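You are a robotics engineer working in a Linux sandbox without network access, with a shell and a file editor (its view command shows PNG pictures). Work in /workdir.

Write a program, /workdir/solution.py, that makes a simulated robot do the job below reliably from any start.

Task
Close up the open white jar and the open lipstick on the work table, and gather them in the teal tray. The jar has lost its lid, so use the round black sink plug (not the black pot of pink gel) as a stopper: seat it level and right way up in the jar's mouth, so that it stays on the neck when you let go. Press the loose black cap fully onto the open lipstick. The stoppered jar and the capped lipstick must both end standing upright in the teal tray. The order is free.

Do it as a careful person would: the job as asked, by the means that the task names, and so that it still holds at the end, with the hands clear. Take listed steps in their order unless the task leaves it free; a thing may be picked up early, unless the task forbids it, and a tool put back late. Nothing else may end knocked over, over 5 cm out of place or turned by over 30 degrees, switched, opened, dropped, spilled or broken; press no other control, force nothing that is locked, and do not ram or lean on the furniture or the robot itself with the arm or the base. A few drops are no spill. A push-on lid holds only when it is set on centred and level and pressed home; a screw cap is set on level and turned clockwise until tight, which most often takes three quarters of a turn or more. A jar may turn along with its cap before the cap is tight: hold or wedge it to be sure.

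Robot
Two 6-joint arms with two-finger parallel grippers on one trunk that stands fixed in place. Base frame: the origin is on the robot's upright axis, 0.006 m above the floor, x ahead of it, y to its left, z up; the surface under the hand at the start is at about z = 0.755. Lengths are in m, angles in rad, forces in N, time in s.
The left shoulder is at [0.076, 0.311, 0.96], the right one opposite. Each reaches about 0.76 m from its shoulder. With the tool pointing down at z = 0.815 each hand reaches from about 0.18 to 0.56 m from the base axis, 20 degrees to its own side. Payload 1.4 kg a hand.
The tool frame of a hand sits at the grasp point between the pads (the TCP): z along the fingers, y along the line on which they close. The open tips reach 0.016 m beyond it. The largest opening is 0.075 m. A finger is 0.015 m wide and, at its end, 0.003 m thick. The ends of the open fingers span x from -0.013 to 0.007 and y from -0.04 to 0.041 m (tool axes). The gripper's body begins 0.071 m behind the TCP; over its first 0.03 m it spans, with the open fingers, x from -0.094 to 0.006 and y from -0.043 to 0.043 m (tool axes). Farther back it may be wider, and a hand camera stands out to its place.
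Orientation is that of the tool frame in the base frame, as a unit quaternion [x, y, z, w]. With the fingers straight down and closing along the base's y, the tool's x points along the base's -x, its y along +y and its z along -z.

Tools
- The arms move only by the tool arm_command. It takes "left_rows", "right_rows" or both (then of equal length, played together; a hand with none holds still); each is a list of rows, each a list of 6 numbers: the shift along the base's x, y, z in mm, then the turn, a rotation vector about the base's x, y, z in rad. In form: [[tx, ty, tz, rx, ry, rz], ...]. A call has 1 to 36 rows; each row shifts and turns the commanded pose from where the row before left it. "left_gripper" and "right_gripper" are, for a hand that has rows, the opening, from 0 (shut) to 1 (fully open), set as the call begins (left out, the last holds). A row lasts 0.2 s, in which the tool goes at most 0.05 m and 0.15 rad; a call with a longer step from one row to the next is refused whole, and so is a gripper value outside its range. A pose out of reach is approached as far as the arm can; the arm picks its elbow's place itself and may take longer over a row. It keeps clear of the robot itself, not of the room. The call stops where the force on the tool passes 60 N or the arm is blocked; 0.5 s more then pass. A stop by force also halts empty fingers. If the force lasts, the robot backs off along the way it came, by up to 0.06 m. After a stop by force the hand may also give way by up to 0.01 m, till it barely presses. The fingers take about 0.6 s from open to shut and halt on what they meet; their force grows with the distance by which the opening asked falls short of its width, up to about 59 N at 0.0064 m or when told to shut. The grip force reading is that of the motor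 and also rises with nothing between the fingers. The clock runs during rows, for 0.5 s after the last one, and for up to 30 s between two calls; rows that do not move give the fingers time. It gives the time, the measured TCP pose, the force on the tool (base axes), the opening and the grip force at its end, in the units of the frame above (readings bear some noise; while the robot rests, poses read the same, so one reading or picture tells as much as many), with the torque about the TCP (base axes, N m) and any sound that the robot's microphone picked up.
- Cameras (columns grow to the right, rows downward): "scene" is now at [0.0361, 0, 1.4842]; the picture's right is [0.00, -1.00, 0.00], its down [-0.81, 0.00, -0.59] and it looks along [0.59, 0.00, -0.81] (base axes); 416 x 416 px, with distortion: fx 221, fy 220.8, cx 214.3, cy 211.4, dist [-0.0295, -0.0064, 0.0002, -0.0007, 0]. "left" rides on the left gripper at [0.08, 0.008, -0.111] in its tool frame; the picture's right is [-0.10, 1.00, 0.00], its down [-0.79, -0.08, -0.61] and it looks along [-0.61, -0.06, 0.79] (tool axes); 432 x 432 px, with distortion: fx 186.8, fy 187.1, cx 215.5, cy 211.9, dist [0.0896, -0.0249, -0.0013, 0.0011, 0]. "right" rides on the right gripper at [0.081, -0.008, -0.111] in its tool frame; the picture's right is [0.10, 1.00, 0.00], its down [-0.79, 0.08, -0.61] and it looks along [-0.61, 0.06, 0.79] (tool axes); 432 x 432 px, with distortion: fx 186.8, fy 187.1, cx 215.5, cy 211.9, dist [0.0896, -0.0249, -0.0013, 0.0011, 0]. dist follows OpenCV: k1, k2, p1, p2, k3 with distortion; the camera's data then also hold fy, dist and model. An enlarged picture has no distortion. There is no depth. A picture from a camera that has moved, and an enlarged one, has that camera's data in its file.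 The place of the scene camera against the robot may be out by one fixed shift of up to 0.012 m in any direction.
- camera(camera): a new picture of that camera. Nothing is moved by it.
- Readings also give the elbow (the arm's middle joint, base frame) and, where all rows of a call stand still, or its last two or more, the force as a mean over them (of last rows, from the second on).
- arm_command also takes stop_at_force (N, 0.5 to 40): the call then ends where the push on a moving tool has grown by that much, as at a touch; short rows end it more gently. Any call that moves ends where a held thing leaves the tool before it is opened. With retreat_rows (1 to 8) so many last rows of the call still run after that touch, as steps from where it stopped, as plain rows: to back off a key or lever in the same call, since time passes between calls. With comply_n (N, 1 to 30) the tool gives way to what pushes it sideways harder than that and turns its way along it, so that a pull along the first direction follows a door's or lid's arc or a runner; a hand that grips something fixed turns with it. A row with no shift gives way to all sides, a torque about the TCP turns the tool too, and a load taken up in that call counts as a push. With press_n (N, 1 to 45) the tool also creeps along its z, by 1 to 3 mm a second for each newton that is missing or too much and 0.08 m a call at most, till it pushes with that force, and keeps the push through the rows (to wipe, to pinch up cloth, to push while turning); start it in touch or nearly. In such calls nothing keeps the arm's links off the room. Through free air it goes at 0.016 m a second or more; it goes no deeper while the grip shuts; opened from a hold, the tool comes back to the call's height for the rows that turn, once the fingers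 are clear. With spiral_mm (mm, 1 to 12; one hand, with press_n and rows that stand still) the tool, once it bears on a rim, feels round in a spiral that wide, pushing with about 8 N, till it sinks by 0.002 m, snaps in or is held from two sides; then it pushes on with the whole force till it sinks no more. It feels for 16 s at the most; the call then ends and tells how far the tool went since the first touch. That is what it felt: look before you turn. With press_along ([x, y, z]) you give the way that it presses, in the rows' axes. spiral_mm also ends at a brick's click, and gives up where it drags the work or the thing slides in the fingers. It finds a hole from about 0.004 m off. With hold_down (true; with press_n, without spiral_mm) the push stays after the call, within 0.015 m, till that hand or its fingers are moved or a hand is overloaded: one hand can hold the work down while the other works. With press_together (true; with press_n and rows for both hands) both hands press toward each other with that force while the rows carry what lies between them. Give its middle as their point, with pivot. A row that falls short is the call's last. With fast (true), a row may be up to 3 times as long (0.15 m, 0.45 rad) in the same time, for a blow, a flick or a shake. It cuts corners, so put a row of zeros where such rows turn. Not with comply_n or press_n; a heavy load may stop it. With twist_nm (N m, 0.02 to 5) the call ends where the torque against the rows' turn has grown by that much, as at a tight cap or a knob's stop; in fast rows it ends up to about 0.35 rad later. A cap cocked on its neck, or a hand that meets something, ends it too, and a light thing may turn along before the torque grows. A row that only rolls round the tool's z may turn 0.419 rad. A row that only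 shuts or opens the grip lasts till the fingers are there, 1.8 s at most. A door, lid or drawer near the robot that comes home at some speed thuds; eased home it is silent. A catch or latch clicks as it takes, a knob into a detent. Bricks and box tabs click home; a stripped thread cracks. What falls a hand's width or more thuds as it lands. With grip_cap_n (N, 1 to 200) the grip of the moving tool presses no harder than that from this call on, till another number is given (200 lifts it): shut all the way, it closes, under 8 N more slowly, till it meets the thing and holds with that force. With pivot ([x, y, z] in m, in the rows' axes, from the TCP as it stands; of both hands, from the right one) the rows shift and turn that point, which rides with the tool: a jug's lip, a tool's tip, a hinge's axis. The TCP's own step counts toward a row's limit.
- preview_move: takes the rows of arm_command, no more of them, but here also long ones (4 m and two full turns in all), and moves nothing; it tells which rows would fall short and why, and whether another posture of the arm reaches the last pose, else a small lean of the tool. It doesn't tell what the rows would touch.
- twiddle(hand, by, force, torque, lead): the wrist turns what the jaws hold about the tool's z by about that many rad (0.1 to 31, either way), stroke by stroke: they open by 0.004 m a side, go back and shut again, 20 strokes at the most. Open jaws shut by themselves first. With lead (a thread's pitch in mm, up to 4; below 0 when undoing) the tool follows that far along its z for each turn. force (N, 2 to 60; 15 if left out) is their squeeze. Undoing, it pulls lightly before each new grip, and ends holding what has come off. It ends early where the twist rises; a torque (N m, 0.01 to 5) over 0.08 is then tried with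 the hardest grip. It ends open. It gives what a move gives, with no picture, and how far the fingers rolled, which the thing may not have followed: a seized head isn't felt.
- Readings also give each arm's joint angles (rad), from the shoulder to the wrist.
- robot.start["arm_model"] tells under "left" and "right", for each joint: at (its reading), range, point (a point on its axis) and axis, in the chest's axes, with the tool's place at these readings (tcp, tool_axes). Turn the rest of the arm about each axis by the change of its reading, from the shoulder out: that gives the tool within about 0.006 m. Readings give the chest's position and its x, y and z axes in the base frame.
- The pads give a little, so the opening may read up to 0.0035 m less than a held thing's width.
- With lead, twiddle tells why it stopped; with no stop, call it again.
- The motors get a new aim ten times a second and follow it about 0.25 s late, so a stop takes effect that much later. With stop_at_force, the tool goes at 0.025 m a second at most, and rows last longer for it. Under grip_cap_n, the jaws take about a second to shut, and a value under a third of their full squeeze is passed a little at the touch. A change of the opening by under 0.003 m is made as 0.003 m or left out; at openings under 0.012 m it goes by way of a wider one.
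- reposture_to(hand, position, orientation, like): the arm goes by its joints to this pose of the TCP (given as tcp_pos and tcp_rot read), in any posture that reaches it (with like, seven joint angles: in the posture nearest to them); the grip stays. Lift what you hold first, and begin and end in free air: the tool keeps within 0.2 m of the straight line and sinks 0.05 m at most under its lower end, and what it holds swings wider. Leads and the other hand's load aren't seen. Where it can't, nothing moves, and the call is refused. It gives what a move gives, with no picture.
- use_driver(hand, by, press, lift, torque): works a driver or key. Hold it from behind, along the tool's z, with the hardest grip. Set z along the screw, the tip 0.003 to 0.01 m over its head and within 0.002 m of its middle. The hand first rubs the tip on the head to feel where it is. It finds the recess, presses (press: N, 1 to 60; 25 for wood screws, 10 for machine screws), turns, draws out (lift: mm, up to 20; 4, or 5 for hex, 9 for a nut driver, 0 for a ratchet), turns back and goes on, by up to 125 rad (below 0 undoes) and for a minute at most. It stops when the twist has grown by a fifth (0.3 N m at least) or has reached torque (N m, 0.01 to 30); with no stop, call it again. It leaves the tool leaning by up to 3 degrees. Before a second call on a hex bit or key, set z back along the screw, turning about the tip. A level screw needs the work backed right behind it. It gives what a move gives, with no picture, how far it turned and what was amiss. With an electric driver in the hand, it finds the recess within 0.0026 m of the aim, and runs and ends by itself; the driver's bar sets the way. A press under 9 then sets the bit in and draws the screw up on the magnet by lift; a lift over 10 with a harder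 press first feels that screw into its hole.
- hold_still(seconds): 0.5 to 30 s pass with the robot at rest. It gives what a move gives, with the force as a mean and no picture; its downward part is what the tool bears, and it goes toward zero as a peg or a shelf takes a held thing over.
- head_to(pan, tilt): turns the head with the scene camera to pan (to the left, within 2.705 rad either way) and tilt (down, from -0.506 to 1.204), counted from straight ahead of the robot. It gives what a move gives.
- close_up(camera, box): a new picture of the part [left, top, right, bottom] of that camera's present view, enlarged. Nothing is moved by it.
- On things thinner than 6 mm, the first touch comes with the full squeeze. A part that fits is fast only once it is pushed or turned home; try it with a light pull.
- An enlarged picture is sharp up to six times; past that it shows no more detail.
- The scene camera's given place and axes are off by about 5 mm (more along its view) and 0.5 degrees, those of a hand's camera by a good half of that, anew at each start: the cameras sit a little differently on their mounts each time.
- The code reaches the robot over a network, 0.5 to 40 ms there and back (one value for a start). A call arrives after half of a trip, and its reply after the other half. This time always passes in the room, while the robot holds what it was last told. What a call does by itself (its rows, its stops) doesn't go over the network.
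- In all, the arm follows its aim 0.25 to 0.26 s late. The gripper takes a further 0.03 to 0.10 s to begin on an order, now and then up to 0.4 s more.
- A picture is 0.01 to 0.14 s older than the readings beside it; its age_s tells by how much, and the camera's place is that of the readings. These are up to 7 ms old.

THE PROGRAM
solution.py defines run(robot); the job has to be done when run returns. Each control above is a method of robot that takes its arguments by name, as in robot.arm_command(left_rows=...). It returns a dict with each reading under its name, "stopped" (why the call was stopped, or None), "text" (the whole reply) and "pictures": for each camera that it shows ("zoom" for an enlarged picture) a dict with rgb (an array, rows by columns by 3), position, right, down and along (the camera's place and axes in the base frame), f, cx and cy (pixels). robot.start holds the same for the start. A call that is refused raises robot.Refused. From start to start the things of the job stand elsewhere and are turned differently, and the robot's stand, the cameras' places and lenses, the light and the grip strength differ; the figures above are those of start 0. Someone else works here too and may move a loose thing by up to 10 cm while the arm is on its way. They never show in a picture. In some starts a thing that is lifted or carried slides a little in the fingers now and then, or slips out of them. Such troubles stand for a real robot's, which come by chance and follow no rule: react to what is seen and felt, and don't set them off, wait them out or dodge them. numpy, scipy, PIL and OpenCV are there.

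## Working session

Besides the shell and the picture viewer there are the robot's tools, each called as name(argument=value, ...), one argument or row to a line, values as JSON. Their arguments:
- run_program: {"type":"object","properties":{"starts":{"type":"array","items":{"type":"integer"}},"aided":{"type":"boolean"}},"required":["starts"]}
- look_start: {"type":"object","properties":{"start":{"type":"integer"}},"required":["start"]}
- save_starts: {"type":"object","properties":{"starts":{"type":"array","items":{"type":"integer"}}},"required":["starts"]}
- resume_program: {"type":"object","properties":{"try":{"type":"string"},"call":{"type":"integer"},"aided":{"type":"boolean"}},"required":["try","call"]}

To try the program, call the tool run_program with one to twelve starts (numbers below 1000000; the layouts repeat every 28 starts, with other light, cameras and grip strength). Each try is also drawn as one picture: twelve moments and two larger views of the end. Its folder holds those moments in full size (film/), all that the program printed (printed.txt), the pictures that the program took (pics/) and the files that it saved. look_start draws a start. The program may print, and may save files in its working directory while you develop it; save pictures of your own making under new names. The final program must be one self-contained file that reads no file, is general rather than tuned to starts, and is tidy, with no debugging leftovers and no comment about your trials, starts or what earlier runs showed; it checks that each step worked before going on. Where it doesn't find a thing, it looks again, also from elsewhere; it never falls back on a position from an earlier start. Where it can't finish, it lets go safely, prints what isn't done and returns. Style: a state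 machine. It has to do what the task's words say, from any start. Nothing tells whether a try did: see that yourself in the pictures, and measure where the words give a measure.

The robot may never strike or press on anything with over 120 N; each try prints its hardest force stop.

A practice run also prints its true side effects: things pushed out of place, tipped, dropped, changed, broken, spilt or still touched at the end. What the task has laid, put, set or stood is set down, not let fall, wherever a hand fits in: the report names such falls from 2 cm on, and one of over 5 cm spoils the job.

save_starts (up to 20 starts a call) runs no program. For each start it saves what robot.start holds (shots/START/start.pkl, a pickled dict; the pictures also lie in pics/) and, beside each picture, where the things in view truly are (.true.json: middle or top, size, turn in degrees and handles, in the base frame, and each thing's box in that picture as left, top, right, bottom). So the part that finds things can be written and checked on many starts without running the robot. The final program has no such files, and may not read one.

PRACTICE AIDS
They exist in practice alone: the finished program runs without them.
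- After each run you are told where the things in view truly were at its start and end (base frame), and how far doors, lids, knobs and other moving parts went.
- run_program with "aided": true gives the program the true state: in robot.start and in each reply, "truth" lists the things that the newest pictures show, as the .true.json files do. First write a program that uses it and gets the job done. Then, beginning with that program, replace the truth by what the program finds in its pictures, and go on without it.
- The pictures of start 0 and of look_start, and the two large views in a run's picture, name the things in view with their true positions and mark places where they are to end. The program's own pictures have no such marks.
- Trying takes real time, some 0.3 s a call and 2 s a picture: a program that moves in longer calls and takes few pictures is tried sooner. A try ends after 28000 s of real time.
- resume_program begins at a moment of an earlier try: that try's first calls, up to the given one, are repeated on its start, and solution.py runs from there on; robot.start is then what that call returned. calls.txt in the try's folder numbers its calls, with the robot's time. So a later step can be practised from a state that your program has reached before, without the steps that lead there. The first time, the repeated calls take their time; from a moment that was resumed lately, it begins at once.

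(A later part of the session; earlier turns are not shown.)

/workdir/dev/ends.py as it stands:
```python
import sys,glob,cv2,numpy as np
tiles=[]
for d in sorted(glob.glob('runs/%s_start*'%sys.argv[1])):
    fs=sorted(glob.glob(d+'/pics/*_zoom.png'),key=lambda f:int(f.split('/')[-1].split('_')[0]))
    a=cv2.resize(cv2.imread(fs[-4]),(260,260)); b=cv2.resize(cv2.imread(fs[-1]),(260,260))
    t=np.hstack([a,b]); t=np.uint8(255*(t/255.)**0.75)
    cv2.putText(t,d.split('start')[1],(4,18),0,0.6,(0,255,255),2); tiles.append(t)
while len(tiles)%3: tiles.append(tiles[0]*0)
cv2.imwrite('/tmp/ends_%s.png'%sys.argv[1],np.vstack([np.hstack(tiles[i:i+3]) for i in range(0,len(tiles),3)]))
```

View /tmp/ends_054.png

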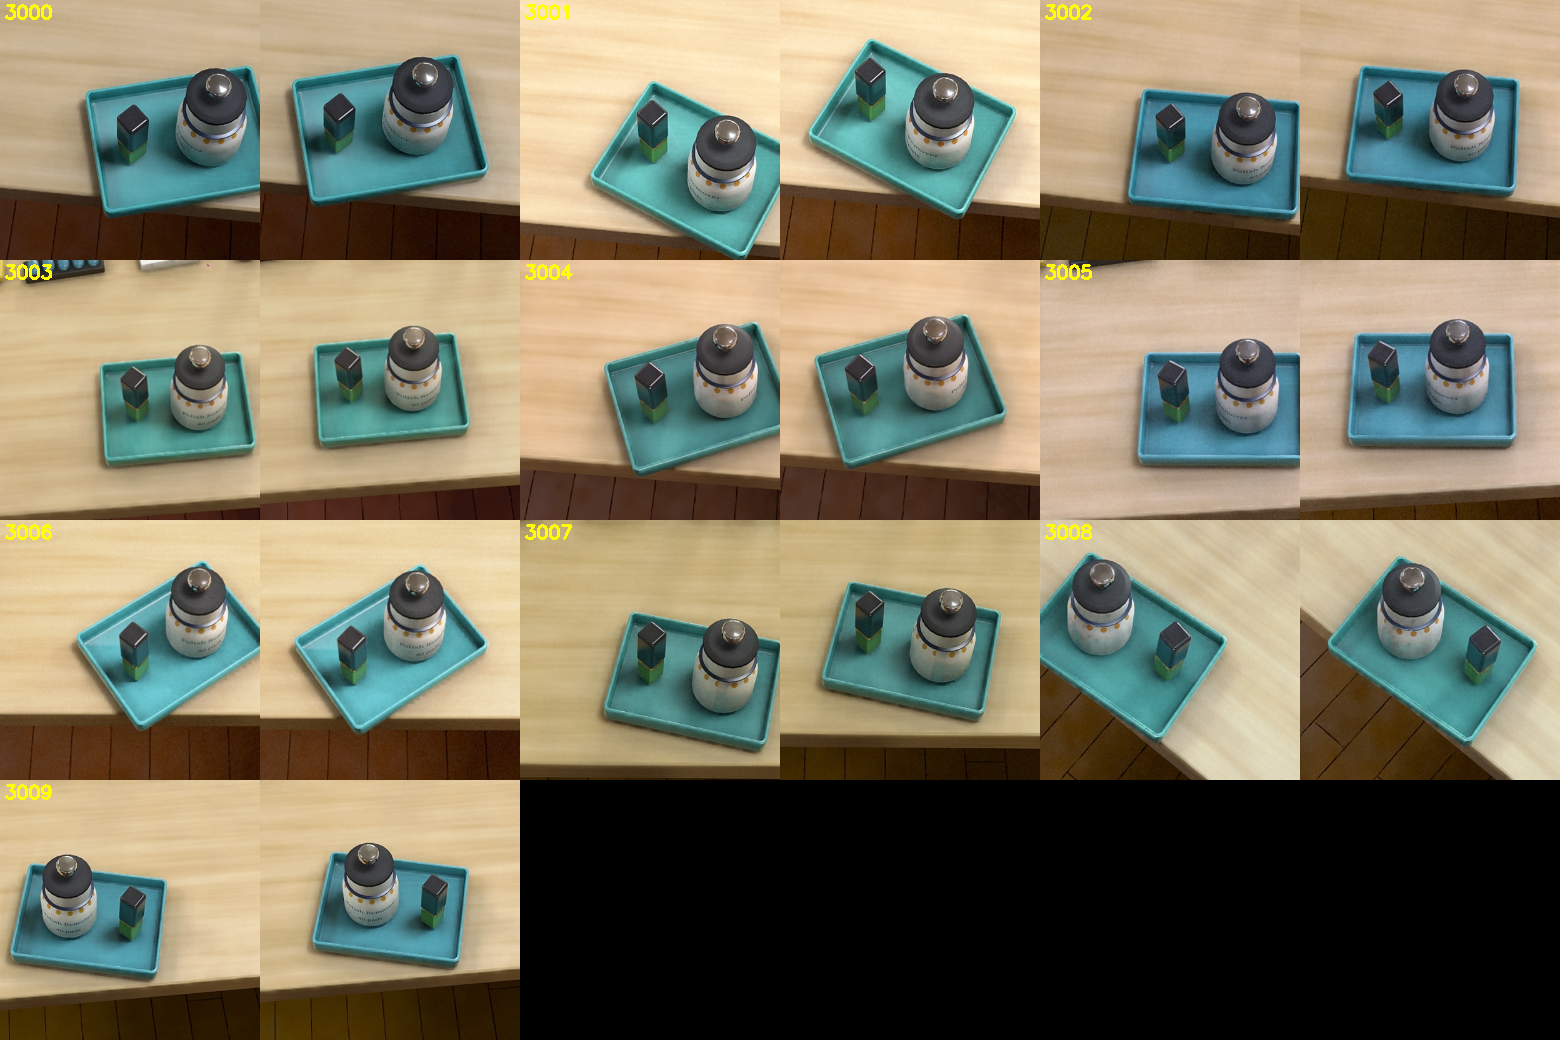

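run_program(
  starts=[3010,3011,3012,3013,3014,3015,3016,3017,3018],
)

```text
start 3010: the program ran to its end; ended at 221 s after 298 calls; force stops 0; side effects: none; picture: runs/055_start3010/film.png
truly, at the start (base frame, m): lipstick middle [0.444, 0.05, 0.801], turned -141.0 degrees; nail remover jar middle [0.525, -0.109, 0.808], turned 163.0 degrees; teal sorting tray top [0.382, -0.044, 0.772], turned -13.0 degrees; plug middle [0.416, -0.18, 0.782], turned -104.0 degrees; sorting tray middle [0.382, -0.044, 0.778], turned -13.0 degrees; settled polish bottle middle [0.591, -0.202, 0.805], turned -93.0 degrees; settled polish bottle middle [0.594, -0.152, 0.805], turned -93.0 degrees; settled polish bottle middle [0.588, -0.252, 0.805], turned -93.0 degrees; lipstick cap middle [0.458, 0.116, 0.79], turned 87.0 degrees; filled resin mould middle [0.609, -0.062, 0.775], turned 95.0 degrees; badge blank middle [0.595, -0.312, 0.772], turned -93.0 degrees; painted tip bar middle [0.608, 0.288, 0.777], turned 81.0 degrees; badge blank middle [0.591, -0.387, 0.772], turned -93.0 degrees; used tip bar middle [0.595, 0.059, 0.777], turned 93.0 degrees
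truly, at the end (base frame, m): lipstick middle [0.34, -0.033, 0.805], turned -130.0 degrees; nail remover jar middle [0.409, -0.049, 0.812], turned 166.0 degrees; teal sorting tray top [0.382, -0.044, 0.772], turned -13.0 degrees; plug middle [0.408, -0.048, 0.866], turned -71.0 degrees; badge blank middle [0.587, -0.462, 0.772], turned -93.0 degrees; silver ring middle [0.581, -0.562, 0.772], turned 87.0 degrees
truly, parts that move: electric nail file switch slides from 0 (shut) to 12 (open) mm: 0 at the start, 0 to 0 on the way, 0 at the end; remover tin lid turns from 0 (shut) to 105 (open) degrees: -0 at the start, -0 to -0 on the way, -0 at the end
approach: the jar is not where it was
done

start 3011: the program ran to its end; ended at 202 s after 278 calls; force stops 0; side effects: none; picture: runs/055_start3011/film.png
truly, at the start (base frame, m): lipstick middle [0.432, 0.104, 0.786], turned -111.0 degrees; nail remover jar middle [0.498, -0.082, 0.793], turned -32.0 degrees; teal sorting tray top [0.304, 0.068, 0.757], turned -85.0 degrees; plug middle [0.314, -0.122, 0.767], turned -167.0 degrees; lipstick cap middle [0.393, 0.2, 0.775], turned 95.0 degrees; sorting tray middle [0.304, 0.068, 0.763], turned -85.0 degrees; used tip bar middle [0.537, 0.163, 0.762], turned 101.0 degrees; settled polish bottle middle [0.572, -0.095, 0.79], turned -85.0 degrees; settled polish bottle middle [0.567, -0.045, 0.79], turned -85.0 degrees; settled polish bottle middle [0.577, -0.144, 0.79], turned -85.0 degrees; bare tip bar middle [0.526, 0.278, 0.762], turned 95.0 degrees; used tip bar middle [0.582, 0.168, 0.762], turned 104.0 degrees; filled resin mould middle [0.569, 0.046, 0.76], turned 103.0 degrees; badge blank middle [0.593, -0.203, 0.757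], turned -85.0 degrees; bare tip bar middle [0.571, 0.282, 0.762], turned 98.0 degrees; painted tip bar middle [0.516, 0.392, 0.762], turned 89.0 degrees
truly, at the end (base frame, m): lipstick middle [0.298, 0.111, 0.79], turned -131.0 degrees; nail remover jar middle [0.309, 0.044, 0.797], turned -13.0 degrees; teal sorting tray top [0.305, 0.068, 0.757], turned -85.0 degrees; plug middle [0.308, 0.044, 0.851], turned -147.0 degrees; lipstick cap middle [0.298, 0.111, 0.81], turned 50.0 degrees; painted tip bar middle [0.516, 0.392, 0.762], turned 89.0 degrees; bare tip bar middle [0.526, 0.278, 0.762], turned 95.0 degrees; painted tip bar middle [0.56, 0.397, 0.762], turned 92.0 degrees; sorting tray middle [0.305, 0.068, 0.763], turned -85.0 degrees
truly, parts that move: remover tin lid turns from 0 (shut) to 105 (open) degrees: -0 at the start, -0 to -0 on the way, -0 at the end; electric nail file switch slides from 0 (shut) to 12 (open) mm: 0 at the start, 0 to 0 on the way, 0 at the end
done

start 3012: the program ran to its end; ended at 206 s after 287 calls; force stops 0; side effects: none; picture: runs/055_start3012/film.png
truly, at the start (base frame, m): lipstick middle [0.496, 0.033, 0.79], turned -60.0 degrees; nail remover jar middle [0.499, -0.111, 0.797], turned -141.0 degrees; teal sorting tray top [0.353, -0.012, 0.76], turned -119.0 degrees; plug middle [0.379, -0.151, 0.77], turned -74.0 degrees; sorting tray middle [0.353, -0.012, 0.767], turned -119.0 degrees; settled polish bottle middle [0.583, -0.167, 0.794], turned -94.0 degrees; settled polish bottle middle [0.586, -0.117, 0.794], turned -94.0 degrees; settled polish bottle middle [0.58, -0.217, 0.794], turned -94.0 degrees; lipstick cap middle [0.452, 0.152, 0.779], turned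 86.0 degrees; filled resin mould middle [0.602, -0.028, 0.764], turned 94.0 degrees; badge blank middle [0.581, -0.352, 0.761], turned -94.0 degrees; used tip bar middle [0.589, 0.093, 0.766], turned 92.0 degrees; remover tin lid middle [0.68, -0.203, 0.781], turned to -0.0 degrees (shut 0.0, open 105.0); electric nail file switch middle [0.686, -0.053, 0.785], slid to 0.0 (shut 0.0, open 0.012); polish remover tin middle [0.681, -0.203, 0.767], turned -94.0 degrees; painted tip bar middle [0.603, 0.323, 0.766], turned 80.0 degrees
truly, at the end (base frame, m): lipstick middle [0.371, 0.027, 0.794], turned -43.0 degrees; nail remover jar middle [0.34, -0.034, 0.801], turned -121.0 degrees; teal sorting tray top [0.353, -0.012, 0.76], turned -119.0 degrees; plug middle [0.341, -0.034, 0.854], turned -58.0 degrees; badge blank middle [0.576, -0.427, 0.761], turned -94.0 degrees; silver bangle middle [0.566, -0.602, 0.763], turned 86.0 degrees; badge blank middle [0.581, -0.352, 0.761], turned -94.0 degrees
truly, parts that move: remover tin lid turns from 0 (shut) to 105 (open) degrees: -0 at the start, -0 to -0 on the way, -0 at the end; electric nail file switch slides from 0 (shut) to 12 (open) mm: 0 at the start, 0 to 0 on the way, 0 at the end
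done

start 3013: the program ran to its end; ended at 218 s after 310 calls; force stops 0; side effects: none; picture: runs/055_start3013/film.png
truly, at the start (base frame, m): lipstick middle [0.387, -0.001, 0.803], turned 62.0 degrees; nail remover jar middle [0.467, -0.199, 0.81], turned -128.0 degrees; teal sorting tray top [0.321, -0.113, 0.773], turned 145.0 degrees; plug middle [0.326, -0.268, 0.783], turned -170.0 degrees; sorting tray middle [0.321, -0.113, 0.78], turned 145.0 degrees; settled polish bottle middle [0.534, -0.25, 0.807], turned -97.0 degrees; settled polish bottle middle [0.529, -0.3, 0.807], turned -97.0 degrees; settled polish bottle middle [0.54, -0.201, 0.807], turned -97.0 degrees; badge blank middle [0.531, -0.361, 0.774], turned -97.0 degrees; filled resin mould middle [0.561, -0.112, 0.777], turned 91.0 degrees; badge blank middle [0.522, -0.435, 0.774], turned -97.0 degrees; remover tin lid middle [0.629, -0.292, 0.794], turned to -0.0 degrees (shut 0.0, open 105.0); polish remover tin middle [0.63, -0.292, 0.78], turned -97.0 degrees; lipstick cap middle [0.423, 0.075, 0.792], turned 83.0 degrees; electric nail file switch middle [0.645, -0.143, 0.798], slid to 0.0 (shut 0.0, open 0.012); painted tip bar middle [0.583, 0.237, 0.779], turned 77.0 degrees
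truly, at the end (base frame, m): lipstick middle [0.287, -0.089, 0.807], turned 23.0 degrees; nail remover jar middle [0.343, -0.126, 0.814], turned -136.0 degrees; teal sorting tray top [0.322, -0.113, 0.773], turned 145.0 degrees; plug middle [0.343, -0.127, 0.867], turned -145.0 degrees; badge blank middle [0.513, -0.51, 0.774], turned -97.0 degrees; badge blank middle [0.522, -0.435, 0.774], turned -97.0 degrees; silver ring middle [0.501, -0.609, 0.774], turned 83.0 degrees; badge blank middle [0.531, -0.361, 0.774], turned -97.0 degrees; settled polish bottle middle [0.529, -0.3, 0.807], turned -97.0 degrees; silver bangle middle [0.492, -0.683, 0.776], turned 83.0 degrees; lipstick cap middle [0.287, -0.089, 0.826], turned 24.0 degrees; settled polish bottle middle [0.534, -0.25, 0.807], turned -97.0 degrees; sorting tray middle [0.322, -0.113, 0.78], turned 145.0 degrees
truly, parts that move: remover tin lid turns from 0 (shut) to 105 (open) degrees: -0 at the start, -0 to -0 on the way, -0 at the end; electric nail file switch slides from 0 (shut) to 12 (open) mm: 0 at the start, 0 to 0 on the way, 0 at the end
done

start 3014: the program ran to its end; ended at 207 s after 283 calls; force stops 0; side effects: none; picture: runs/055_start3014/film.png
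truly, at the start (base frame, m): lipstick middle [0.513, 0.231, 0.794], turned -70.0 degrees; nail remover jar middle [0.508, 0.009, 0.801], turned -68.0 degrees; teal sorting tray top [0.363, 0.046, 0.765], turned 86.0 degrees; plug middle [0.489, -0.117, 0.775], turned -170.0 degrees; sorting tray middle [0.363, 0.046, 0.771], turned 86.0 degrees; lipstick cap middle [0.439, 0.219, 0.783], turned 96.0 degrees; settled polish bottle middle [0.615, -0.025, 0.798], turned -84.0 degrees; settled polish bottle middle [0.62, -0.074, 0.798], turned -84.0 degrees; settled polish bottle middle [0.625, -0.124, 0.798], turned -84.0 degrees; painted tip bar middle [0.561, 0.412, 0.77], turned 90.0 degrees; filled resin mould middle [0.616, 0.066, 0.768], turned 104.0 degrees; used tip bar middle [0.584, 0.183, 0.77], turned 102.0 degrees; painted tip bar middle [0.605, 0.417, 0.77], turned 93.0 degrees; badge blank middle [0.641, -0.183, 0.765], turned -84.0 degrees
truly, at the end (base frame, m): lipstick middle [0.364, 0.088, 0.798], turned -125.0 degrees; nail remover jar middle [0.366, 0.023, 0.805], turned -56.0 degrees; teal sorting tray top [0.363, 0.046, 0.765], turned 86.0 degrees; plug middle [0.366, 0.023, 0.859], turned -159.0 degrees; painted tip bar middle [0.561, 0.412, 0.77], turned 90.0 degrees
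truly, parts that move: electric nail file switch slides from 0 (shut) to 12 (open) mm: 0 at the start, 0 to 0 on the way, 0 at the end; remover tin lid turns from 0 (shut) to 105 (open) degrees: -0 at the start, -0 to -0 on the way, -0 at the end
done

start 3015: the program ran to its end; ended at 227 s after 337 calls; force stops 0; side effects: none; picture: runs/055_start3015/film.png
truly, at the start (base frame, m): lipstick middle [0.449, 0.192, 0.784], turned -68.0 degrees; nail remover jar middle [0.482, -0.065, 0.791], turned 4.0 degrees; teal sorting tray top [0.335, 0.06, 0.754], turned -95.0 degrees; plug middle [0.314, -0.181, 0.764], turned -164.0 degrees; sorting tray middle [0.335, 0.06, 0.761], turned -95.0 degrees; painted tip bar middle [0.514, 0.389, 0.76], turned 90.0 degrees; lipstick cap middle [0.394, 0.195, 0.773], turned 96.0 degrees; painted tip bar middle [0.558, 0.394, 0.76], turned 93.0 degrees; settled polish bottle middle [0.57, -0.047, 0.788], turned -84.0 degrees; settled polish bottle middle [0.576, -0.097, 0.788], turned -84.0 degrees; bare tip bar middle [0.526, 0.275, 0.76], turned 96.0 degrees; settled polish bottle middle [0.581, -0.147, 0.788], turned -84.0 degrees; gel pot middle [0.615, 0.43, 0.762], turned 96.0 degrees; filled resin mould middle [0.571, 0.043, 0.758], turned 104.0 degrees; bare tip bar middle [0.571, 0.279, 0.76], turned 99.0 degrees; badge blank middle [0.597, -0.205, 0.755], turned -84.0 degrees
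truly, at the end (base frame, m): lipstick middle [0.338, 0.103, 0.788], turned -124.0 degrees; nail remover jar middle [0.333, 0.035, 0.795], turned 31.0 degrees; teal sorting tray top [0.336, 0.06, 0.754], turned -95.0 degrees; plug middle [0.333, 0.035, 0.848], turned -138.0 degrees; painted tip bar middle [0.514, 0.389, 0.76], turned 90.0 degrees; lipstick cap middle [0.338, 0.103, 0.807], turned 55.0 degrees; painted tip bar middle [0.558, 0.394, 0.76], turned 93.0 degrees; bare tip bar middle [0.526, 0.275, 0.76], turned 96.0 degrees
truly, parts that move: remover tin lid turns from 0 (shut) to 105 (open) degrees: -0 at the start, -0 to -0 on the way, -0 at the end; electric nail file switch slides from 0 (shut) to 12 (open) mm: 0 at the start, 0 to 0 on the way, 0 at the end
done

start 3016: the program ran to its end; ended at 226 s after 315 calls; force stops 0; side effects: none; picture: runs/055_start3016/film.png
truly, at the start (base frame, m): lipstick middle [0.504, 0.071, 0.802], turned -115.0 degrees; nail remover jar middle [0.483, -0.018, 0.809], turned -52.0 degrees; teal sorting tray top [0.373, 0.001, 0.773], turned 88.0 degrees; plug middle [0.383, -0.203, 0.783], turned 58.0 degrees; sorting tray middle [0.373, 0.001, 0.779], turned 88.0 degrees; settled polish bottle middle [0.589, -0.136, 0.806], turned -92.0 degrees; settled polish bottle middle [0.587, -0.186, 0.806], turned -92.0 degrees; settled polish bottle middle [0.591, -0.087, 0.806], turned -92.0 degrees; badge blank middle [0.595, -0.247, 0.773], turned -92.0 degrees; lipstick cap middle [0.449, 0.178, 0.791], turned 88.0 degrees; filled resin mould middle [0.604, 0.003, 0.776], turned 96.0 degrees; painted tip bar middle [0.595, 0.354, 0.778], turned 82.0 degrees; remover tin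 lid middle [0.687, -0.17, 0.794], turned to -0.0 degrees (shut 0.0, open 105.0); badge blank middle [0.59, -0.397, 0.773], turned -92.0 degrees; polish remover tin middle [0.688, -0.17, 0.779], turned -92.0 degrees; used tip bar middle [0.587, 0.124, 0.778], turned 94.0 degrees
truly, at the end (base frame, m): lipstick middle [0.374, 0.043, 0.806], turned -136.0 degrees; nail remover jar middle [0.374, -0.025, 0.813], turned -46.0 degrees; teal sorting tray top [0.373, 0.001, 0.773], turned 88.0 degrees; plug middle [0.374, -0.025, 0.867], turned 86.0 degrees; silver ring middle [0.587, -0.497, 0.773], turned 88.0 degrees; badge blank middle [0.59, -0.397, 0.773], turned -92.0 degrees
truly, parts that move: remover tin lid turns from 0 (shut) to 105 (open) degrees: -0 at the start, -0 to -0 on the way, -0 at the end; electric nail file switch slides from 0 (shut) to 12 (open) mm: 0 at the start, 0 to 0 on the way, 0 at the end
done

start 3017: the program ran to its end; ended at 196 s after 260 calls; force stops 0; side effects: none; picture: runs/055_start3017/film.png
truly, at the start (base frame, m): lipstick middle [0.407, 0.295, 0.788], turned -179.0 degrees; nail remover jar middle [0.514, -0.073, 0.795], turned 160.0 degrees; teal sorting tray top [0.357, 0.102, 0.758], turned 130.0 degrees; plug middle [0.395, -0.111, 0.768], turned 129.0 degrees; lipstick cap middle [0.421, 0.242, 0.777], turned 95.0 degrees; sorting tray middle [0.357, 0.102, 0.765], turned 130.0 degrees; bare tip bar middle [0.555, 0.318, 0.764], turned 95.0 degrees; used tip bar middle [0.565, 0.203, 0.764], turned 101.0 degrees; painted tip bar middle [0.546, 0.433, 0.764], turned 89.0 degrees; bare tip bar middle [0.6, 0.322, 0.764], turned 98.0 degrees; used tip bar middle [0.61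, 0.207, 0.764], turned 104.0 degrees; painted tip bar middle [0.591, 0.436, 0.764], turned 92.0 degrees; filled resin mould middle [0.594, 0.085, 0.762], turned 103.0 degrees; gel brush middle [0.658, 0.322, 0.76], turned 99.0 degrees; settled polish bottle middle [0.596, -0.055, 0.792], turned -85.0 degrees; settled polish bottle middle [0.592, -0.005, 0.792], turned -85.0 degrees
truly, at the end (base frame, m): lipstick middle [0.329, 0.134, 0.792], turned 144.0 degrees; nail remover jar middle [0.376, 0.084, 0.799], turned -145.0 degrees; teal sorting tray top [0.357, 0.102, 0.758], turned 130.0 degrees; plug middle [0.376, 0.084, 0.852], turned 154.0 degrees; lipstick cap middle [0.329, 0.134, 0.811], turned 54.0 degrees; painted tip bar middle [0.546, 0.433, 0.764], turned 89.0 degrees; bare tip bar middle [0.555, 0.318, 0.764], turned 95.0 degrees; painted tip bar middle [0.591, 0.436, 0.764], turned 92.0 degrees; sorting tray middle [0.357, 0.102, 0.765], turned 130.0 degrees
truly, parts that move: electric nail file switch slides from 0 (shut) to 12 (open) mm: 0 at the start, 0 to 0 on the way, 0 at the end; remover tin lid turns from 0 (shut) to 105 (open) degrees: -0 at the start, -0 to -0 on the way, -0 at the end
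done

start 3018: the program ran to its end; ended at 233 s after 346 calls; force stops 0; side effects: none; picture: runs/055_start3018/film.png
truly, at the start (base frame, m): lipstick middle [0.487, 0.112, 0.802], turned -93.0 degrees; nail remover jar middle [0.464, -0.044, 0.809], turned -26.0 degrees; teal sorting tray top [0.341, 0.011, 0.772], turned -110.0 degrees; plug middle [0.414, -0.24, 0.782], turned -90.0 degrees; sorting tray middle [0.341, 0.011, 0.779], turned -110.0 degrees; settled polish bottle middle [0.563, -0.165, 0.806], turned -95.0 degrees; settled polish bottle middle [0.567, -0.115, 0.806], turned -95.0 degrees; settled polish bottle middle [0.559, -0.215, 0.806], turned -95.0 degrees; filled resin mould middle [0.585, -0.027, 0.776], turned 93.0 degrees; lipstick cap middle [0.439, 0.156, 0.791], turned 85.0 degrees; badge blank middle [0.558, -0.35, 0.773], turned -95.0 degrees; remover tin lid middle [0.659, -0.203, 0.793], turned to -0.0 degrees (shut 0.0, open 105.0); used tip bar middle [0.574, 0.095, 0.778], turned 91.0 degrees; polish remover tin middle [0.66, -0.203, 0.779], turned -95.0 degrees; electric nail file switch middle [0.669, -0.054, 0.797], slid to 0.0 (shut 0.0, open 0.012); painted tip bar middle [0.593, 0.324, 0.778], turned 79.0 degrees
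truly, at the end (base frame, m): lipstick middle [0.355, 0.052, 0.806], turned -125.0 degrees; nail remover jar middle [0.333, -0.012, 0.813], turned -16.0 degrees; teal sorting tray top [0.341, 0.011, 0.772], turned -110.0 degrees; plug middle [0.333, -0.012, 0.866], turned -65.0 degrees; silver ring middle [0.544, -0.525, 0.773], turned 85.0 degrees; badge blank middle [0.552, -0.425, 0.773], turned -95.0 degrees; silver bangle middle [0.538, -0.6, 0.775], turned 85.0 degrees; badge blank middle [0.558, -0.35, 0.773], turned -95.0 degrees
truly, parts that move: remover tin lid turns from 0 (shut) to 105 (open) degrees: -0 at the start, -0 to -0 on the way, -0 at the end; electric nail file switch slides from 0 (shut) to 12 (open) mm: 0 at the start, 0 to 0 on the way, 0 at the end
done
```

```bash
cd /workdir && python3 dev/ends.py 055
```

```text
(no output)
```

View /tmp/ends_055.png

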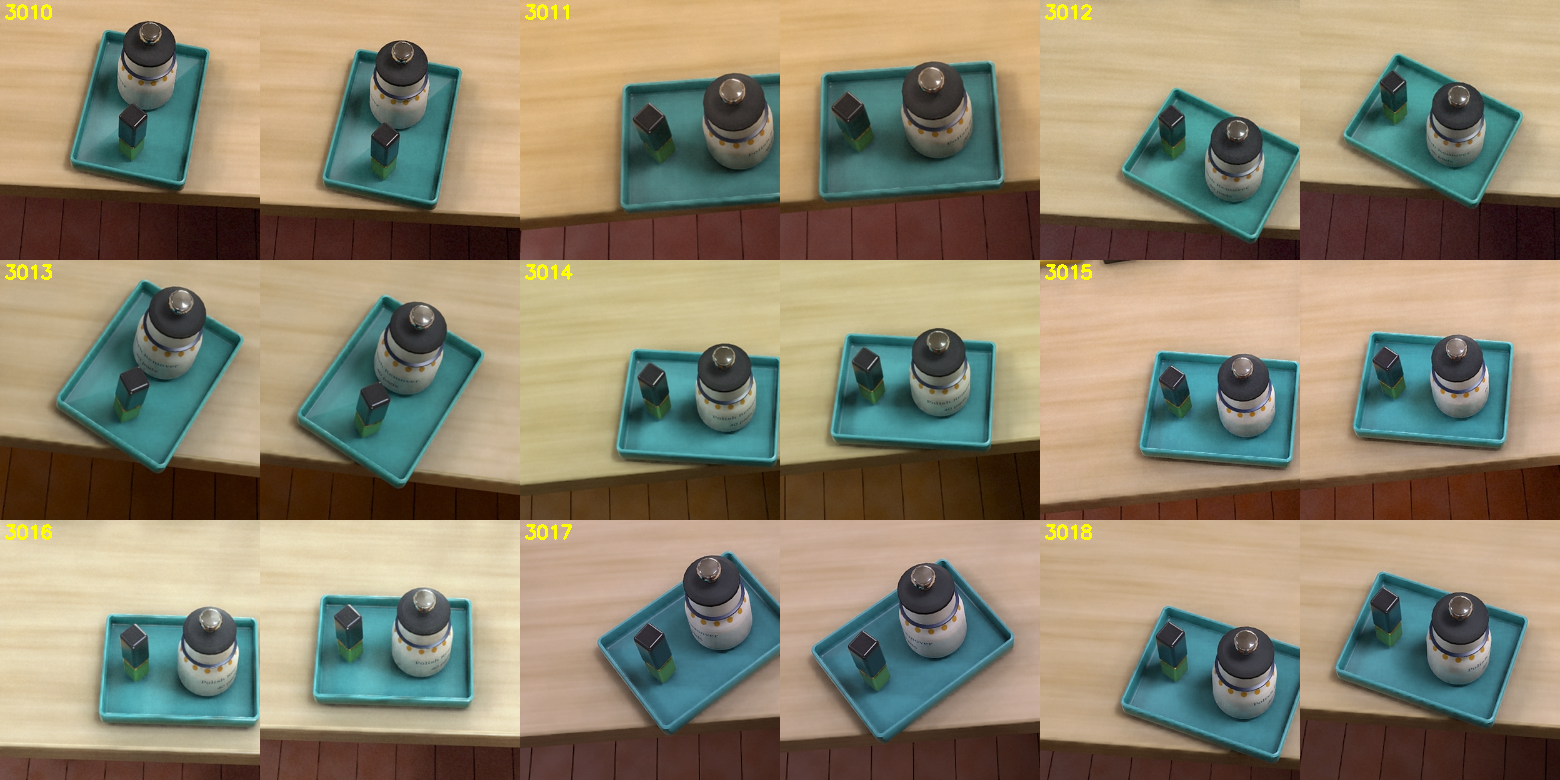

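run_program(
  starts=[3019,3020,3021,3022,3023,3024,3025,3026,3027],
)

```text
start 3019: the program ran to its end; ended at 214 s after 332 calls; force stops 0; side effects: none; picture: runs/056_start3019/film.png
truly, at the start (base frame, m): lipstick middle [0.4, 0.121, 0.785], turned -83.0 degrees; nail remover jar middle [0.399, -0.148, 0.792], turned -7.0 degrees; teal sorting tray top [0.366, -0.021, 0.755], turned -8.0 degrees; plug middle [0.339, -0.24, 0.765], turned -87.0 degrees; lipstick cap middle [0.447, 0.138, 0.774], turned 89.0 degrees; sorting tray middle [0.366, -0.021, 0.762], turned -8.0 degrees; used tip bar middle [0.587, 0.086, 0.761], turned 95.0 degrees; settled polish bottle middle [0.593, -0.174, 0.789], turned -91.0 degrees; settled polish bottle middle [0.594, -0.124, 0.789], turned -91.0 degrees; settled polish bottle middle [0.593, -0.224, 0.789], turned -91.0 degrees; bare tip bar middle [0.588, 0.201, 0.761], turned 89.0 degrees; used tip bar middle [0.632, 0.085, 0.761], turned 98.0 degrees; filled resin mould middle [0.605, -0.034, 0.759], turned 97.0 degrees; badge blank middle [0.602, -0.284, 0.756], turned -91.0 degrees; bare tip bar middle [0.633, 0.2, 0.761], turned 92.0 degrees; painted tip bar middle [0.59, 0.316, 0.761], turned 83.0 degrees
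truly, at the end (base frame, m): lipstick middle [0.324, -0.013, 0.789], turned -142.0 degrees; nail remover jar middle [0.391, -0.024, 0.796], turned -2.0 degrees; teal sorting tray top [0.366, -0.021, 0.755], turned -8.0 degrees; plug middle [0.39, -0.024, 0.849], turned -66.0 degrees
truly, parts that move: remover tin lid turns from 0 (shut) to 105 (open) degrees: -0 at the start, -0 to -0 on the way, -0 at the end; electric nail file switch slides from 0 (shut) to 12 (open) mm: 0 at the start, 0 to 0 on the way, 0 at the end
done

start 3020: the program ran to its end; ended at 330 s after 511 calls; force stops 0; side effects: none; picture: runs/056_start3020/film.png
truly, at the start (base frame, m): lipstick middle [0.46, 0.201, 0.791], turned 149.0 degrees; nail remover jar middle [0.481, 0.005, 0.798], turned 110.0 degrees; teal sorting tray top [0.317, 0.061, 0.762], turned 158.0 degrees; plug middle [0.354, -0.154, 0.772], turned -21.0 degrees; sorting tray middle [0.317, 0.061, 0.768], turned 158.0 degrees; settled polish bottle middle [0.557, -0.017, 0.795], turned -85.0 degrees; settled polish bottle middle [0.561, -0.067, 0.795], turned -85.0 degrees; lipstick cap middle [0.385, 0.229, 0.78], turned 95.0 degrees; settled polish bottle middle [0.565, -0.117, 0.795], turned -85.0 degrees; painted tip bar middle [0.509, 0.42, 0.767], turned 89.0 degrees; filled resin mould middle [0.559, 0.073, 0.765], turned 103.0 degrees; painted tip bar middle [0.554, 0.424, 0.767], turned 92.0 degrees; badge blank middle [0.58, -0.176, 0.762], turned -85.0 degrees; used tip bar middle [0.529, 0.191, 0.767], turned 101.0 degrees; bare tip bar middle [0.519, 0.306, 0.767], turned 95.0 degrees; badge blank middle [0.587, -0.251, 0.762], turned -85.0 degrees
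truly, at the end (base frame, m): lipstick middle [0.275, 0.077, 0.795], turned 127.0 degrees; nail remover jar middle [0.343, 0.054, 0.802], turned 104.0 degrees; teal sorting tray top [0.317, 0.061, 0.762], turned 158.0 degrees; plug middle [0.342, 0.055, 0.856], turned 3.0 degrees; painted tip bar middle [0.509, 0.42, 0.767], turned 89.0 degrees; painted tip bar middle [0.554, 0.424, 0.767], turned 92.0 degrees; bare tip bar middle [0.519, 0.306, 0.767], turned 95.0 degrees
truly, parts that move: electric nail file switch slides from 0 (shut) to 12 (open) mm: 0 at the start, 0 to 0 on the way, 0 at the end; remover tin lid turns from 0 (shut) to 105 (open) degrees: -0 at the start, -0 to -0 on the way, -0 at the end
thread_cap: the cap does not go down into its place
done

start 3021: the program ran to its end; ended at 283 s after 506 calls; force stops 0; side effects: none; picture: runs/056_start3021/film.png
truly, at the start (base frame, m): lipstick middle [0.44, 0.139, 0.787], turned 2.0 degrees; nail remover jar middle [0.506, -0.12, 0.794], turned 112.0 degrees; teal sorting tray top [0.367, -0.05, 0.758], turned -92.0 degrees; plug middle [0.445, -0.227, 0.768], turned 95.0 degrees; sorting tray middle [0.367, -0.05, 0.764], turned -92.0 degrees; settled polish bottle middle [0.603, -0.218, 0.791], turned -96.0 degrees; settled polish bottle middle [0.608, -0.168, 0.791], turned -96.0 degrees; settled polish bottle middle [0.598, -0.268, 0.791], turned -96.0 degrees; lipstick cap middle [0.485, 0.105, 0.776], turned 84.0 degrees; badge blank middle [0.602, -0.329, 0.758], turned -96.0 degrees; painted tip bar middle [0.642, 0.27, 0.763], turned 78.0 degrees; filled resin mould middle [0.627, -0.08, 0.761], turned 92.0 degrees
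truly, at the end (base frame, m): lipstick middle [0.369, -0.006, 0.791], turned -48.0 degrees; nail remover jar middle [0.369, -0.074, 0.798], turned 146.0 degrees; teal sorting tray top [0.368, -0.049, 0.758], turned -92.0 degrees; plug middle [0.369, -0.074, 0.852], turned 110.0 degrees; badge blank middle [0.587, -0.478, 0.758], turned -96.0 degrees; badge blank middle [0.594, -0.403, 0.758], turned -96.0 degrees
truly, parts that move: electric nail file switch slides from 0 (shut) to 12 (open) mm: 0 at the start, 0 to 0 on the way, 0 at the end; remover tin lid turns from 0 (shut) to 105 (open) degrees: -0 at the start, -0 to -0 on the way, -0 at the end
done

start 3022: the program ran to its end; ended at 207 s after 279 calls; force stops 0; side effects: none; picture: runs/056_start3022/film.png
truly, at the start (base frame, m): lipstick middle [0.405, 0.26, 0.79], turned 95.0 degrees; nail remover jar middle [0.518, 0.025, 0.797], turned -175.0 degrees; teal sorting tray top [0.378, 0.044, 0.761], turned 119.0 degrees; plug middle [0.389, -0.096, 0.771], turned 167.0 degrees; lipstick cap middle [0.426, 0.207, 0.779], turned 94.0 degrees; sorting tray middle [0.378, 0.044, 0.767], turned 119.0 degrees; bare tip bar middle [0.562, 0.281, 0.766], turned 94.0 degrees; used tip bar middle [0.569, 0.166, 0.766], turned 100.0 degrees; bare tip bar middle [0.606, 0.284, 0.766], turned 97.0 degrees; used tip bar middle [0.614, 0.169, 0.766], turned 103.0 degrees; painted tip bar middle [0.554, 0.396, 0.766], turned 88.0 degrees; filled resin mould middle [0.596, 0.048, 0.764], turned 102.0 degrees; painted tip bar middle [0.599, 0.398, 0.766], turned 91.0 degrees; settled polish bottle middle [0.591, -0.043, 0.794], turned -86.0 degrees; gel brush middle [0.665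, 0.282, 0.763], turned 97.0 degrees; settled polish bottle middle [0.595, -0.093, 0.794], turned -86.0 degrees
truly, at the end (base frame, m): lipstick middle [0.356, 0.082, 0.794], turned 58.0 degrees; nail remover jar middle [0.39, 0.022, 0.801], turned -131.0 degrees; teal sorting tray top [0.378, 0.044, 0.761], turned 119.0 degrees; plug middle [0.391, 0.022, 0.855], turned -179.0 degrees; painted tip bar middle [0.554, 0.396, 0.766], turned 88.0 degrees; lipstick cap middle [0.356, 0.082, 0.814], turned 57.0 degrees; painted tip bar middle [0.599, 0.398, 0.766], turned 91.0 degrees; bare tip bar middle [0.562, 0.281, 0.766], turned 94.0 degrees
truly, parts that move: electric nail file switch slides from 0 (shut) to 12 (open) mm: 0 at the start, 0 to 0 on the way, 0 at the end; remover tin lid turns from 0 (shut) to 105 (open) degrees: -0 at the start, -0 to -0 on the way, -0 at the end
done

start 3023: the program ran to its end; ended at 225 s after 286 calls; force stops 0; side effects: none; picture: runs/056_start3023/film.png
truly, at the start (base frame, m): lipstick middle [0.566, 0.194, 0.789], turned 87.0 degrees; nail remover jar middle [0.517, -0.052, 0.796], turned 80.0 degrees; teal sorting tray top [0.371, 0.026, 0.76], turned -90.0 degrees; plug middle [0.45, -0.26, 0.77], turned 70.0 degrees; sorting tray middle [0.371, 0.026, 0.766], turned -90.0 degrees; lipstick cap middle [0.483, 0.124, 0.778], turned 86.0 degrees; settled polish bottle middle [0.617, -0.144, 0.793], turned -94.0 degrees; settled polish bottle middle [0.614, -0.194, 0.793], turned -94.0 degrees; settled polish bottle middle [0.611, -0.244, 0.793], turned -94.0 degrees; filled resin mould middle [0.633, -0.055, 0.763], turned 94.0 degrees; used tip bar middle [0.62, 0.066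, 0.765], turned 92.0 degrees; badge blank middle [0.617, -0.305, 0.76], turned -94.0 degrees; used tip bar middle [0.665, 0.063, 0.765], turned 95.0 degrees; electric nail file switch middle [0.718, -0.08, 0.785], slid to 0.0 (shut 0.0, open 0.012)
truly, at the end (base frame, m): lipstick middle [0.371, 0.069, 0.793], turned 45.0 degrees; nail remover jar middle [0.371, 0.001, 0.8], turned 93.0 degrees; teal sorting tray top [0.371, 0.026, 0.76], turned -90.0 degrees; plug middle [0.37, 0.001, 0.854], turned 116.0 degrees
truly, parts that move: electric nail file switch slides from 0 (shut) to 12 (open) mm: 0 at the start, 0 to 0 on the way, 0 at the end; remover tin lid turns from 0 (shut) to 105 (open) degrees: -0 at the start, -0 to -0 on the way, -0 at the end
done

start 3024: the program ran to its end; ended at 206 s after 292 calls; force stops 0; side effects: none; picture: runs/056_start3024/film.png
truly, at the start (base frame, m): lipstick middle [0.432, 0.224, 0.787], turned 86.0 degrees; nail remover jar middle [0.5, -0.078, 0.794], turned 0.0 degrees; teal sorting tray top [0.369, 0.026, 0.758], turned 73.0 degrees; plug middle [0.409, -0.215, 0.768], turned -96.0 degrees; sorting tray middle [0.369, 0.026, 0.764], turned 73.0 degrees; settled polish bottle middle [0.565, -0.15, 0.791], turned -95.0 degrees; settled polish bottle middle [0.569, -0.101, 0.791], turned -95.0 degrees; settled polish bottle middle [0.561, -0.2, 0.791], turned -95.0 degrees; lipstick cap middle [0.44, 0.17, 0.776], turned 85.0 degrees; painted tip bar middle [0.594, 0.339, 0.763], turned 79.0 degrees; filled resin mould middle [0.586, -0.012, 0.761], turned 93.0 degrees
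truly, at the end (base frame, m): lipstick middle [0.383, 0.065, 0.791], turned 44.0 degrees; nail remover jar middle [0.362, 0.001, 0.798], turned 11.0 degrees; teal sorting tray top [0.369, 0.026, 0.758], turned 74.0 degrees; plug middle [0.361, 0.001, 0.852], turned -67.0 degrees; silver ring middle [0.547, -0.51, 0.758], turned 85.0 degrees; badge blank middle [0.555, -0.41, 0.758], turned -95.0 degrees; silver bangle middle [0.541, -0.585, 0.76], turned 85.0 degrees; badge blank middle [0.561, -0.336, 0.758], turned -95.0 degrees; steel cuff middle [0.535, -0.66, 0.764], turned 85.0 degrees
truly, parts that move: electric nail file switch slides from 0 (shut) to 12 (open) mm: 0 at the start, 0 to 0 on the way, 0 at the end; remover tin lid turns from 0 (shut) to 105 (open) degrees: -0 at the start, -0 to -0 on the way, -0 at the end
done

start 3025: the program ran to its end; ended at 226 s after 311 calls; force stops 0; side effects: none; picture: runs/056_start3025/film.png
truly, at the start (base frame, m): lipstick middle [0.478, 0.034, 0.788], turned 129.0 degrees; nail remover jar middle [0.481, -0.127, 0.795], turned 6.0 degrees; teal sorting tray top [0.324, -0.007, 0.758], turned -132.0 degrees; plug middle [0.304, -0.162, 0.768], turned -119.0 degrees; lipstick cap middle [0.427, 0.156, 0.777], turned 83.0 degrees; sorting tray middle [0.324, -0.007, 0.765], turned -132.0 degrees; settled polish bottle middle [0.539, -0.17, 0.792], turned -97.0 degrees; settled polish bottle middle [0.545, -0.12, 0.792], turned -97.0 degrees; settled polish bottle middle [0.534, -0.219, 0.792], turned -97.0 degrees; used tip bar middle [0.56, 0.09, 0.764], turned 89.0 degrees; filled resin mould middle [0.566, -0.032, 0.762], turned 91.0 degrees; bare tip bar middle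 [0.573, 0.204, 0.764], turned 83.0 degrees; badge blank middle [0.537, -0.28, 0.759], turned -97.0 degrees; used tip bar middle [0.604, 0.084, 0.764], turned 92.0 degrees; bare tip bar middle [0.618, 0.199, 0.764], turned 86.0 degrees; badge blank middle [0.528, -0.355, 0.759], turned -97.0 degrees
truly, at the end (base frame, m): lipstick middle [0.296, -0.041, 0.792], turned 121.0 degrees; nail remover jar middle [0.341, 0.013, 0.799], turned 79.0 degrees; teal sorting tray top [0.324, -0.007, 0.758], turned -132.0 degrees; plug middle [0.342, 0.014, 0.852], turned -100.0 degrees; silver ring middle [0.508, -0.529, 0.759], turned 83.0 degrees; badge blank middle [0.519, -0.429, 0.759], turned -97.0 degrees; silver bangle middle [0.499, -0.603, 0.761], turned 83.0 degrees; badge blank middle [0.528, -0.355, 0.759], turned -97.0 degrees; steel cuff middle [0.49, -0.678, 0.765], turned 83.0 degrees; badge blank middle [0.537, -0.28, 0.759], turned -97.0 degrees
truly, parts that move: remover tin lid turns from 0 (shut) to 105 (open) degrees: -0 at the start, -0 to -0 on the way, -0 at the end; electric nail file switch slides from 0 (shut) to 12 (open) mm: 0 at the start, 0 to 0 on the way, 0 at the end
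done

start 3026: the program ran to its end; ended at 236 s after 321 calls; force stops 0; side effects: none; picture: runs/056_start3026/film.png
truly, at the start (base frame, m): lipstick middle [0.36, 0.157, 0.784], turned -19.0 degrees; nail remover jar middle [0.485, -0.045, 0.791], turned -9.0 degrees; teal sorting tray top [0.35, 0.028, 0.754], turned 6.0 degrees; plug middle [0.38, -0.12, 0.764], turned -36.0 degrees; sorting tray middle [0.35, 0.028, 0.761], turned 6.0 degrees; lipstick cap middle [0.416, 0.192, 0.773], turned 97.0 degrees; settled polish bottle middle [0.603, -0.097, 0.788], turned -83.0 degrees; settled polish bottle middle [0.596, -0.048, 0.788], turned -83.0 degrees; settled polish bottle middle [0.609, -0.147, 0.788], turned -83.0 degrees; used tip bar middle [0.561, 0.16, 0.76], turned 103.0 degrees; badge blank middle [0.626, -0.205, 0.755], turned -83.0 degrees; bare tip bar middle [0.547, 0.274, 0.76], turned 97.0 degrees; filled resin mould middle [0.595, 0.043, 0.758], turned 105.0 degrees; used tip bar middle [0.606, 0.165, 0.76], turned 106.0 degrees; badge blank middle [0.635, -0.28, 0.755], turned -83.0 degrees; bare tip bar middle [0.592, 0.279, 0.76], turned 100.0 degrees
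truly, at the end (base frame, m): lipstick middle [0.31, 0.024, 0.788], turned -55.0 degrees; nail remover jar middle [0.376, 0.033, 0.795], turned 9.0 degrees; teal sorting tray top [0.35, 0.028, 0.754], turned 6.0 degrees; plug middle [0.377, 0.032, 0.848], turned 11.0 degrees; painted tip bar middle [0.533, 0.388, 0.76], turned 91.0 degrees; painted tip bar middle [0.577, 0.393, 0.76], turned 94.0 degrees; bare tip bar middle [0.547, 0.274, 0.76], turned 97.0 degrees
truly, parts that move: remover tin lid turns from 0 (shut) to 105 (open) degrees: -0 at the start, -0 to -0 on the way, -0 at the end; electric nail file switch slides from 0 (shut) to 12 (open) mm: 0 at the start, 0 to 0 on the way, 0 at the end
carry: the plug slipped out of the fingers
done

start 3027: the program ran to its end; ended at 210 s after 283 calls; force stops 0; side effects: none; picture: runs/056_start3027/film.png
truly, at the start (base frame, m): lipstick middle [0.507, 0.194, 0.799], turned 12.0 degrees; nail remover jar middle [0.524, -0.029, 0.806], turned 176.0 degrees; teal sorting tray top [0.383, 0.081, 0.769], turned -61.0 degrees; plug middle [0.486, -0.111, 0.779], turned 3.0 degrees; sorting tray middle [0.383, 0.081, 0.776], turned -61.0 degrees; lipstick cap middle [0.438, 0.23, 0.788], turned 96.0 degrees; painted tip bar middle [0.558, 0.425, 0.775], turned 90.0 degrees; settled polish bottle middle [0.616, -0.011, 0.803], turned -84.0 degrees; settled polish bottle middle [0.622, -0.061, 0.803], turned -84.0 degrees; settled polish bottle middle [0.627, -0.111, 0.803], turned -84.0 degrees; filled resin mould middle [0.616, 0.079, 0.773], turned 104.0 degrees; painted tip bar middle [0.602, 0.43, 0.775], turned 93.0 degrees; bare tip bar middle [0.57, 0.31, 0.775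], turned 96.0 degrees
truly, at the end (base frame, m): lipstick middle [0.365, 0.117, 0.803], turned -30.0 degrees; nail remover jar middle [0.396, 0.061, 0.81], turned -141.0 degrees; teal sorting tray top [0.383, 0.081, 0.769], turned -61.0 degrees; plug middle [0.396, 0.062, 0.863], turned 33.0 degrees; painted tip bar middle [0.558, 0.425, 0.775], turned 90.0 degrees; lipstick cap middle [0.365, 0.117, 0.822], turned 59.0 degrees; painted tip bar middle [0.602, 0.43, 0.775], turned 93.0 degrees
truly, parts that move: electric nail file switch slides from 0 (shut) to 12 (open) mm: 0 at the start, 0 to 0 on the way, 0 at the end; remover tin lid turns from 0 (shut) to 105 (open) degrees: -0 at the start, -0 to -0 on the way, -0 at the end
done
```

```bash
cd /workdir && python3 dev/ends.py 056 && cat runs/056_start3026/printed.txt && grep -n -i -E "thud|left the|slip|fell" runs/056_start3026/calls.txt | head; ls runs/056_start3026 | head
```

```text
carry: the plug slipped out of the fingers
done
calls.txt
film
film.png
pics
printed.txt
solution.py
```

View /tmp/ends_056.png

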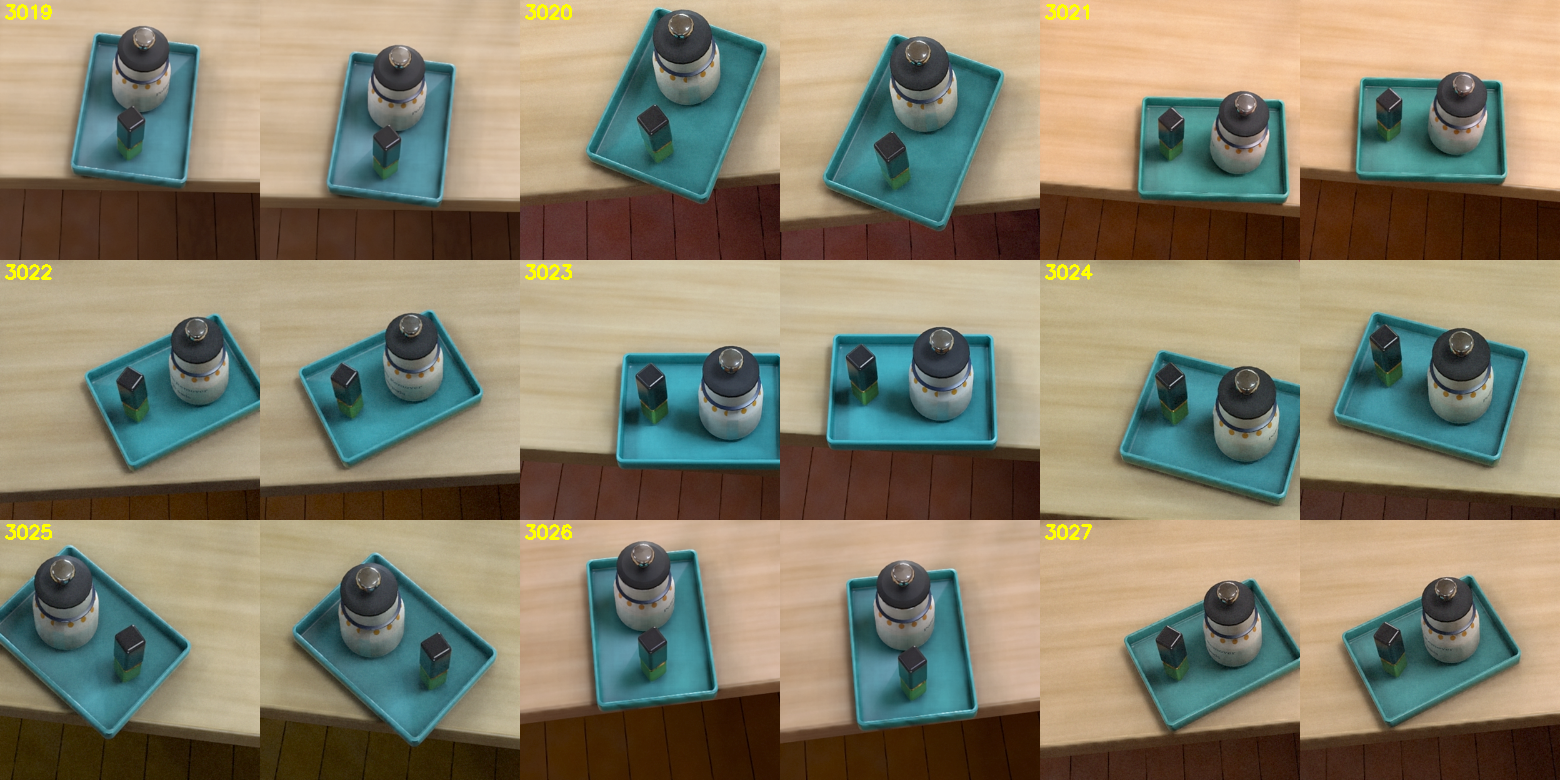

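```bash
cd /workdir && python3 - <<'E'
import glob,cv2,numpy as np
rows=[]
for s in (3020,3021,3026,3022):
    fs=sorted(glob.glob(f'runs/056_start{s}/pics/*_zoom.png'),key=lambda f:int(f.split('/')[-1].split('_')[0]))
    r=[cv2.resize(cv2.imread(f),(380,380)) for f in fs[-4:]]
    t=np.hstack(r); t=np.uint8(255*(t/255.)**0.7)
    cv2.putText(t,str(s),(4,18),0,0.6,(0,255,255),2); rows.append(t)
cv2.imwrite('/tmp/close056.png',np.vstack(rows))
E
grep -n -E "open\(|truth|imwrite|pickle|np\.load|np\.save|start [0-9]|trial|earlier run|debug|TODO" solution.py; grep -n "print(" solution.py; grep -n -E "^import|^from" solution.py; python3 -m pyflakes solution.py 2>&1 | head
```

```text
544:        trials = []
550:            trials.append(body)
551:        found.append(max(trials, key=lambda body: body.match))
1202:                print(f"{state.__name__}: {setback}")
1437:            print(f"not done: the {shape.name} is not {'upright in' if onto is TRAY else 'seated on'} the {onto.name}")
1439:            print("done")
8:import collections
9:import contextlib
10:import functools
11:import itertools
13:import cv2
14:import numpy as np
15:from scipy.spatial import cKDTree
16:from scipy.spatial.transform import Rotation
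python3.13: No module named pyflakes
```

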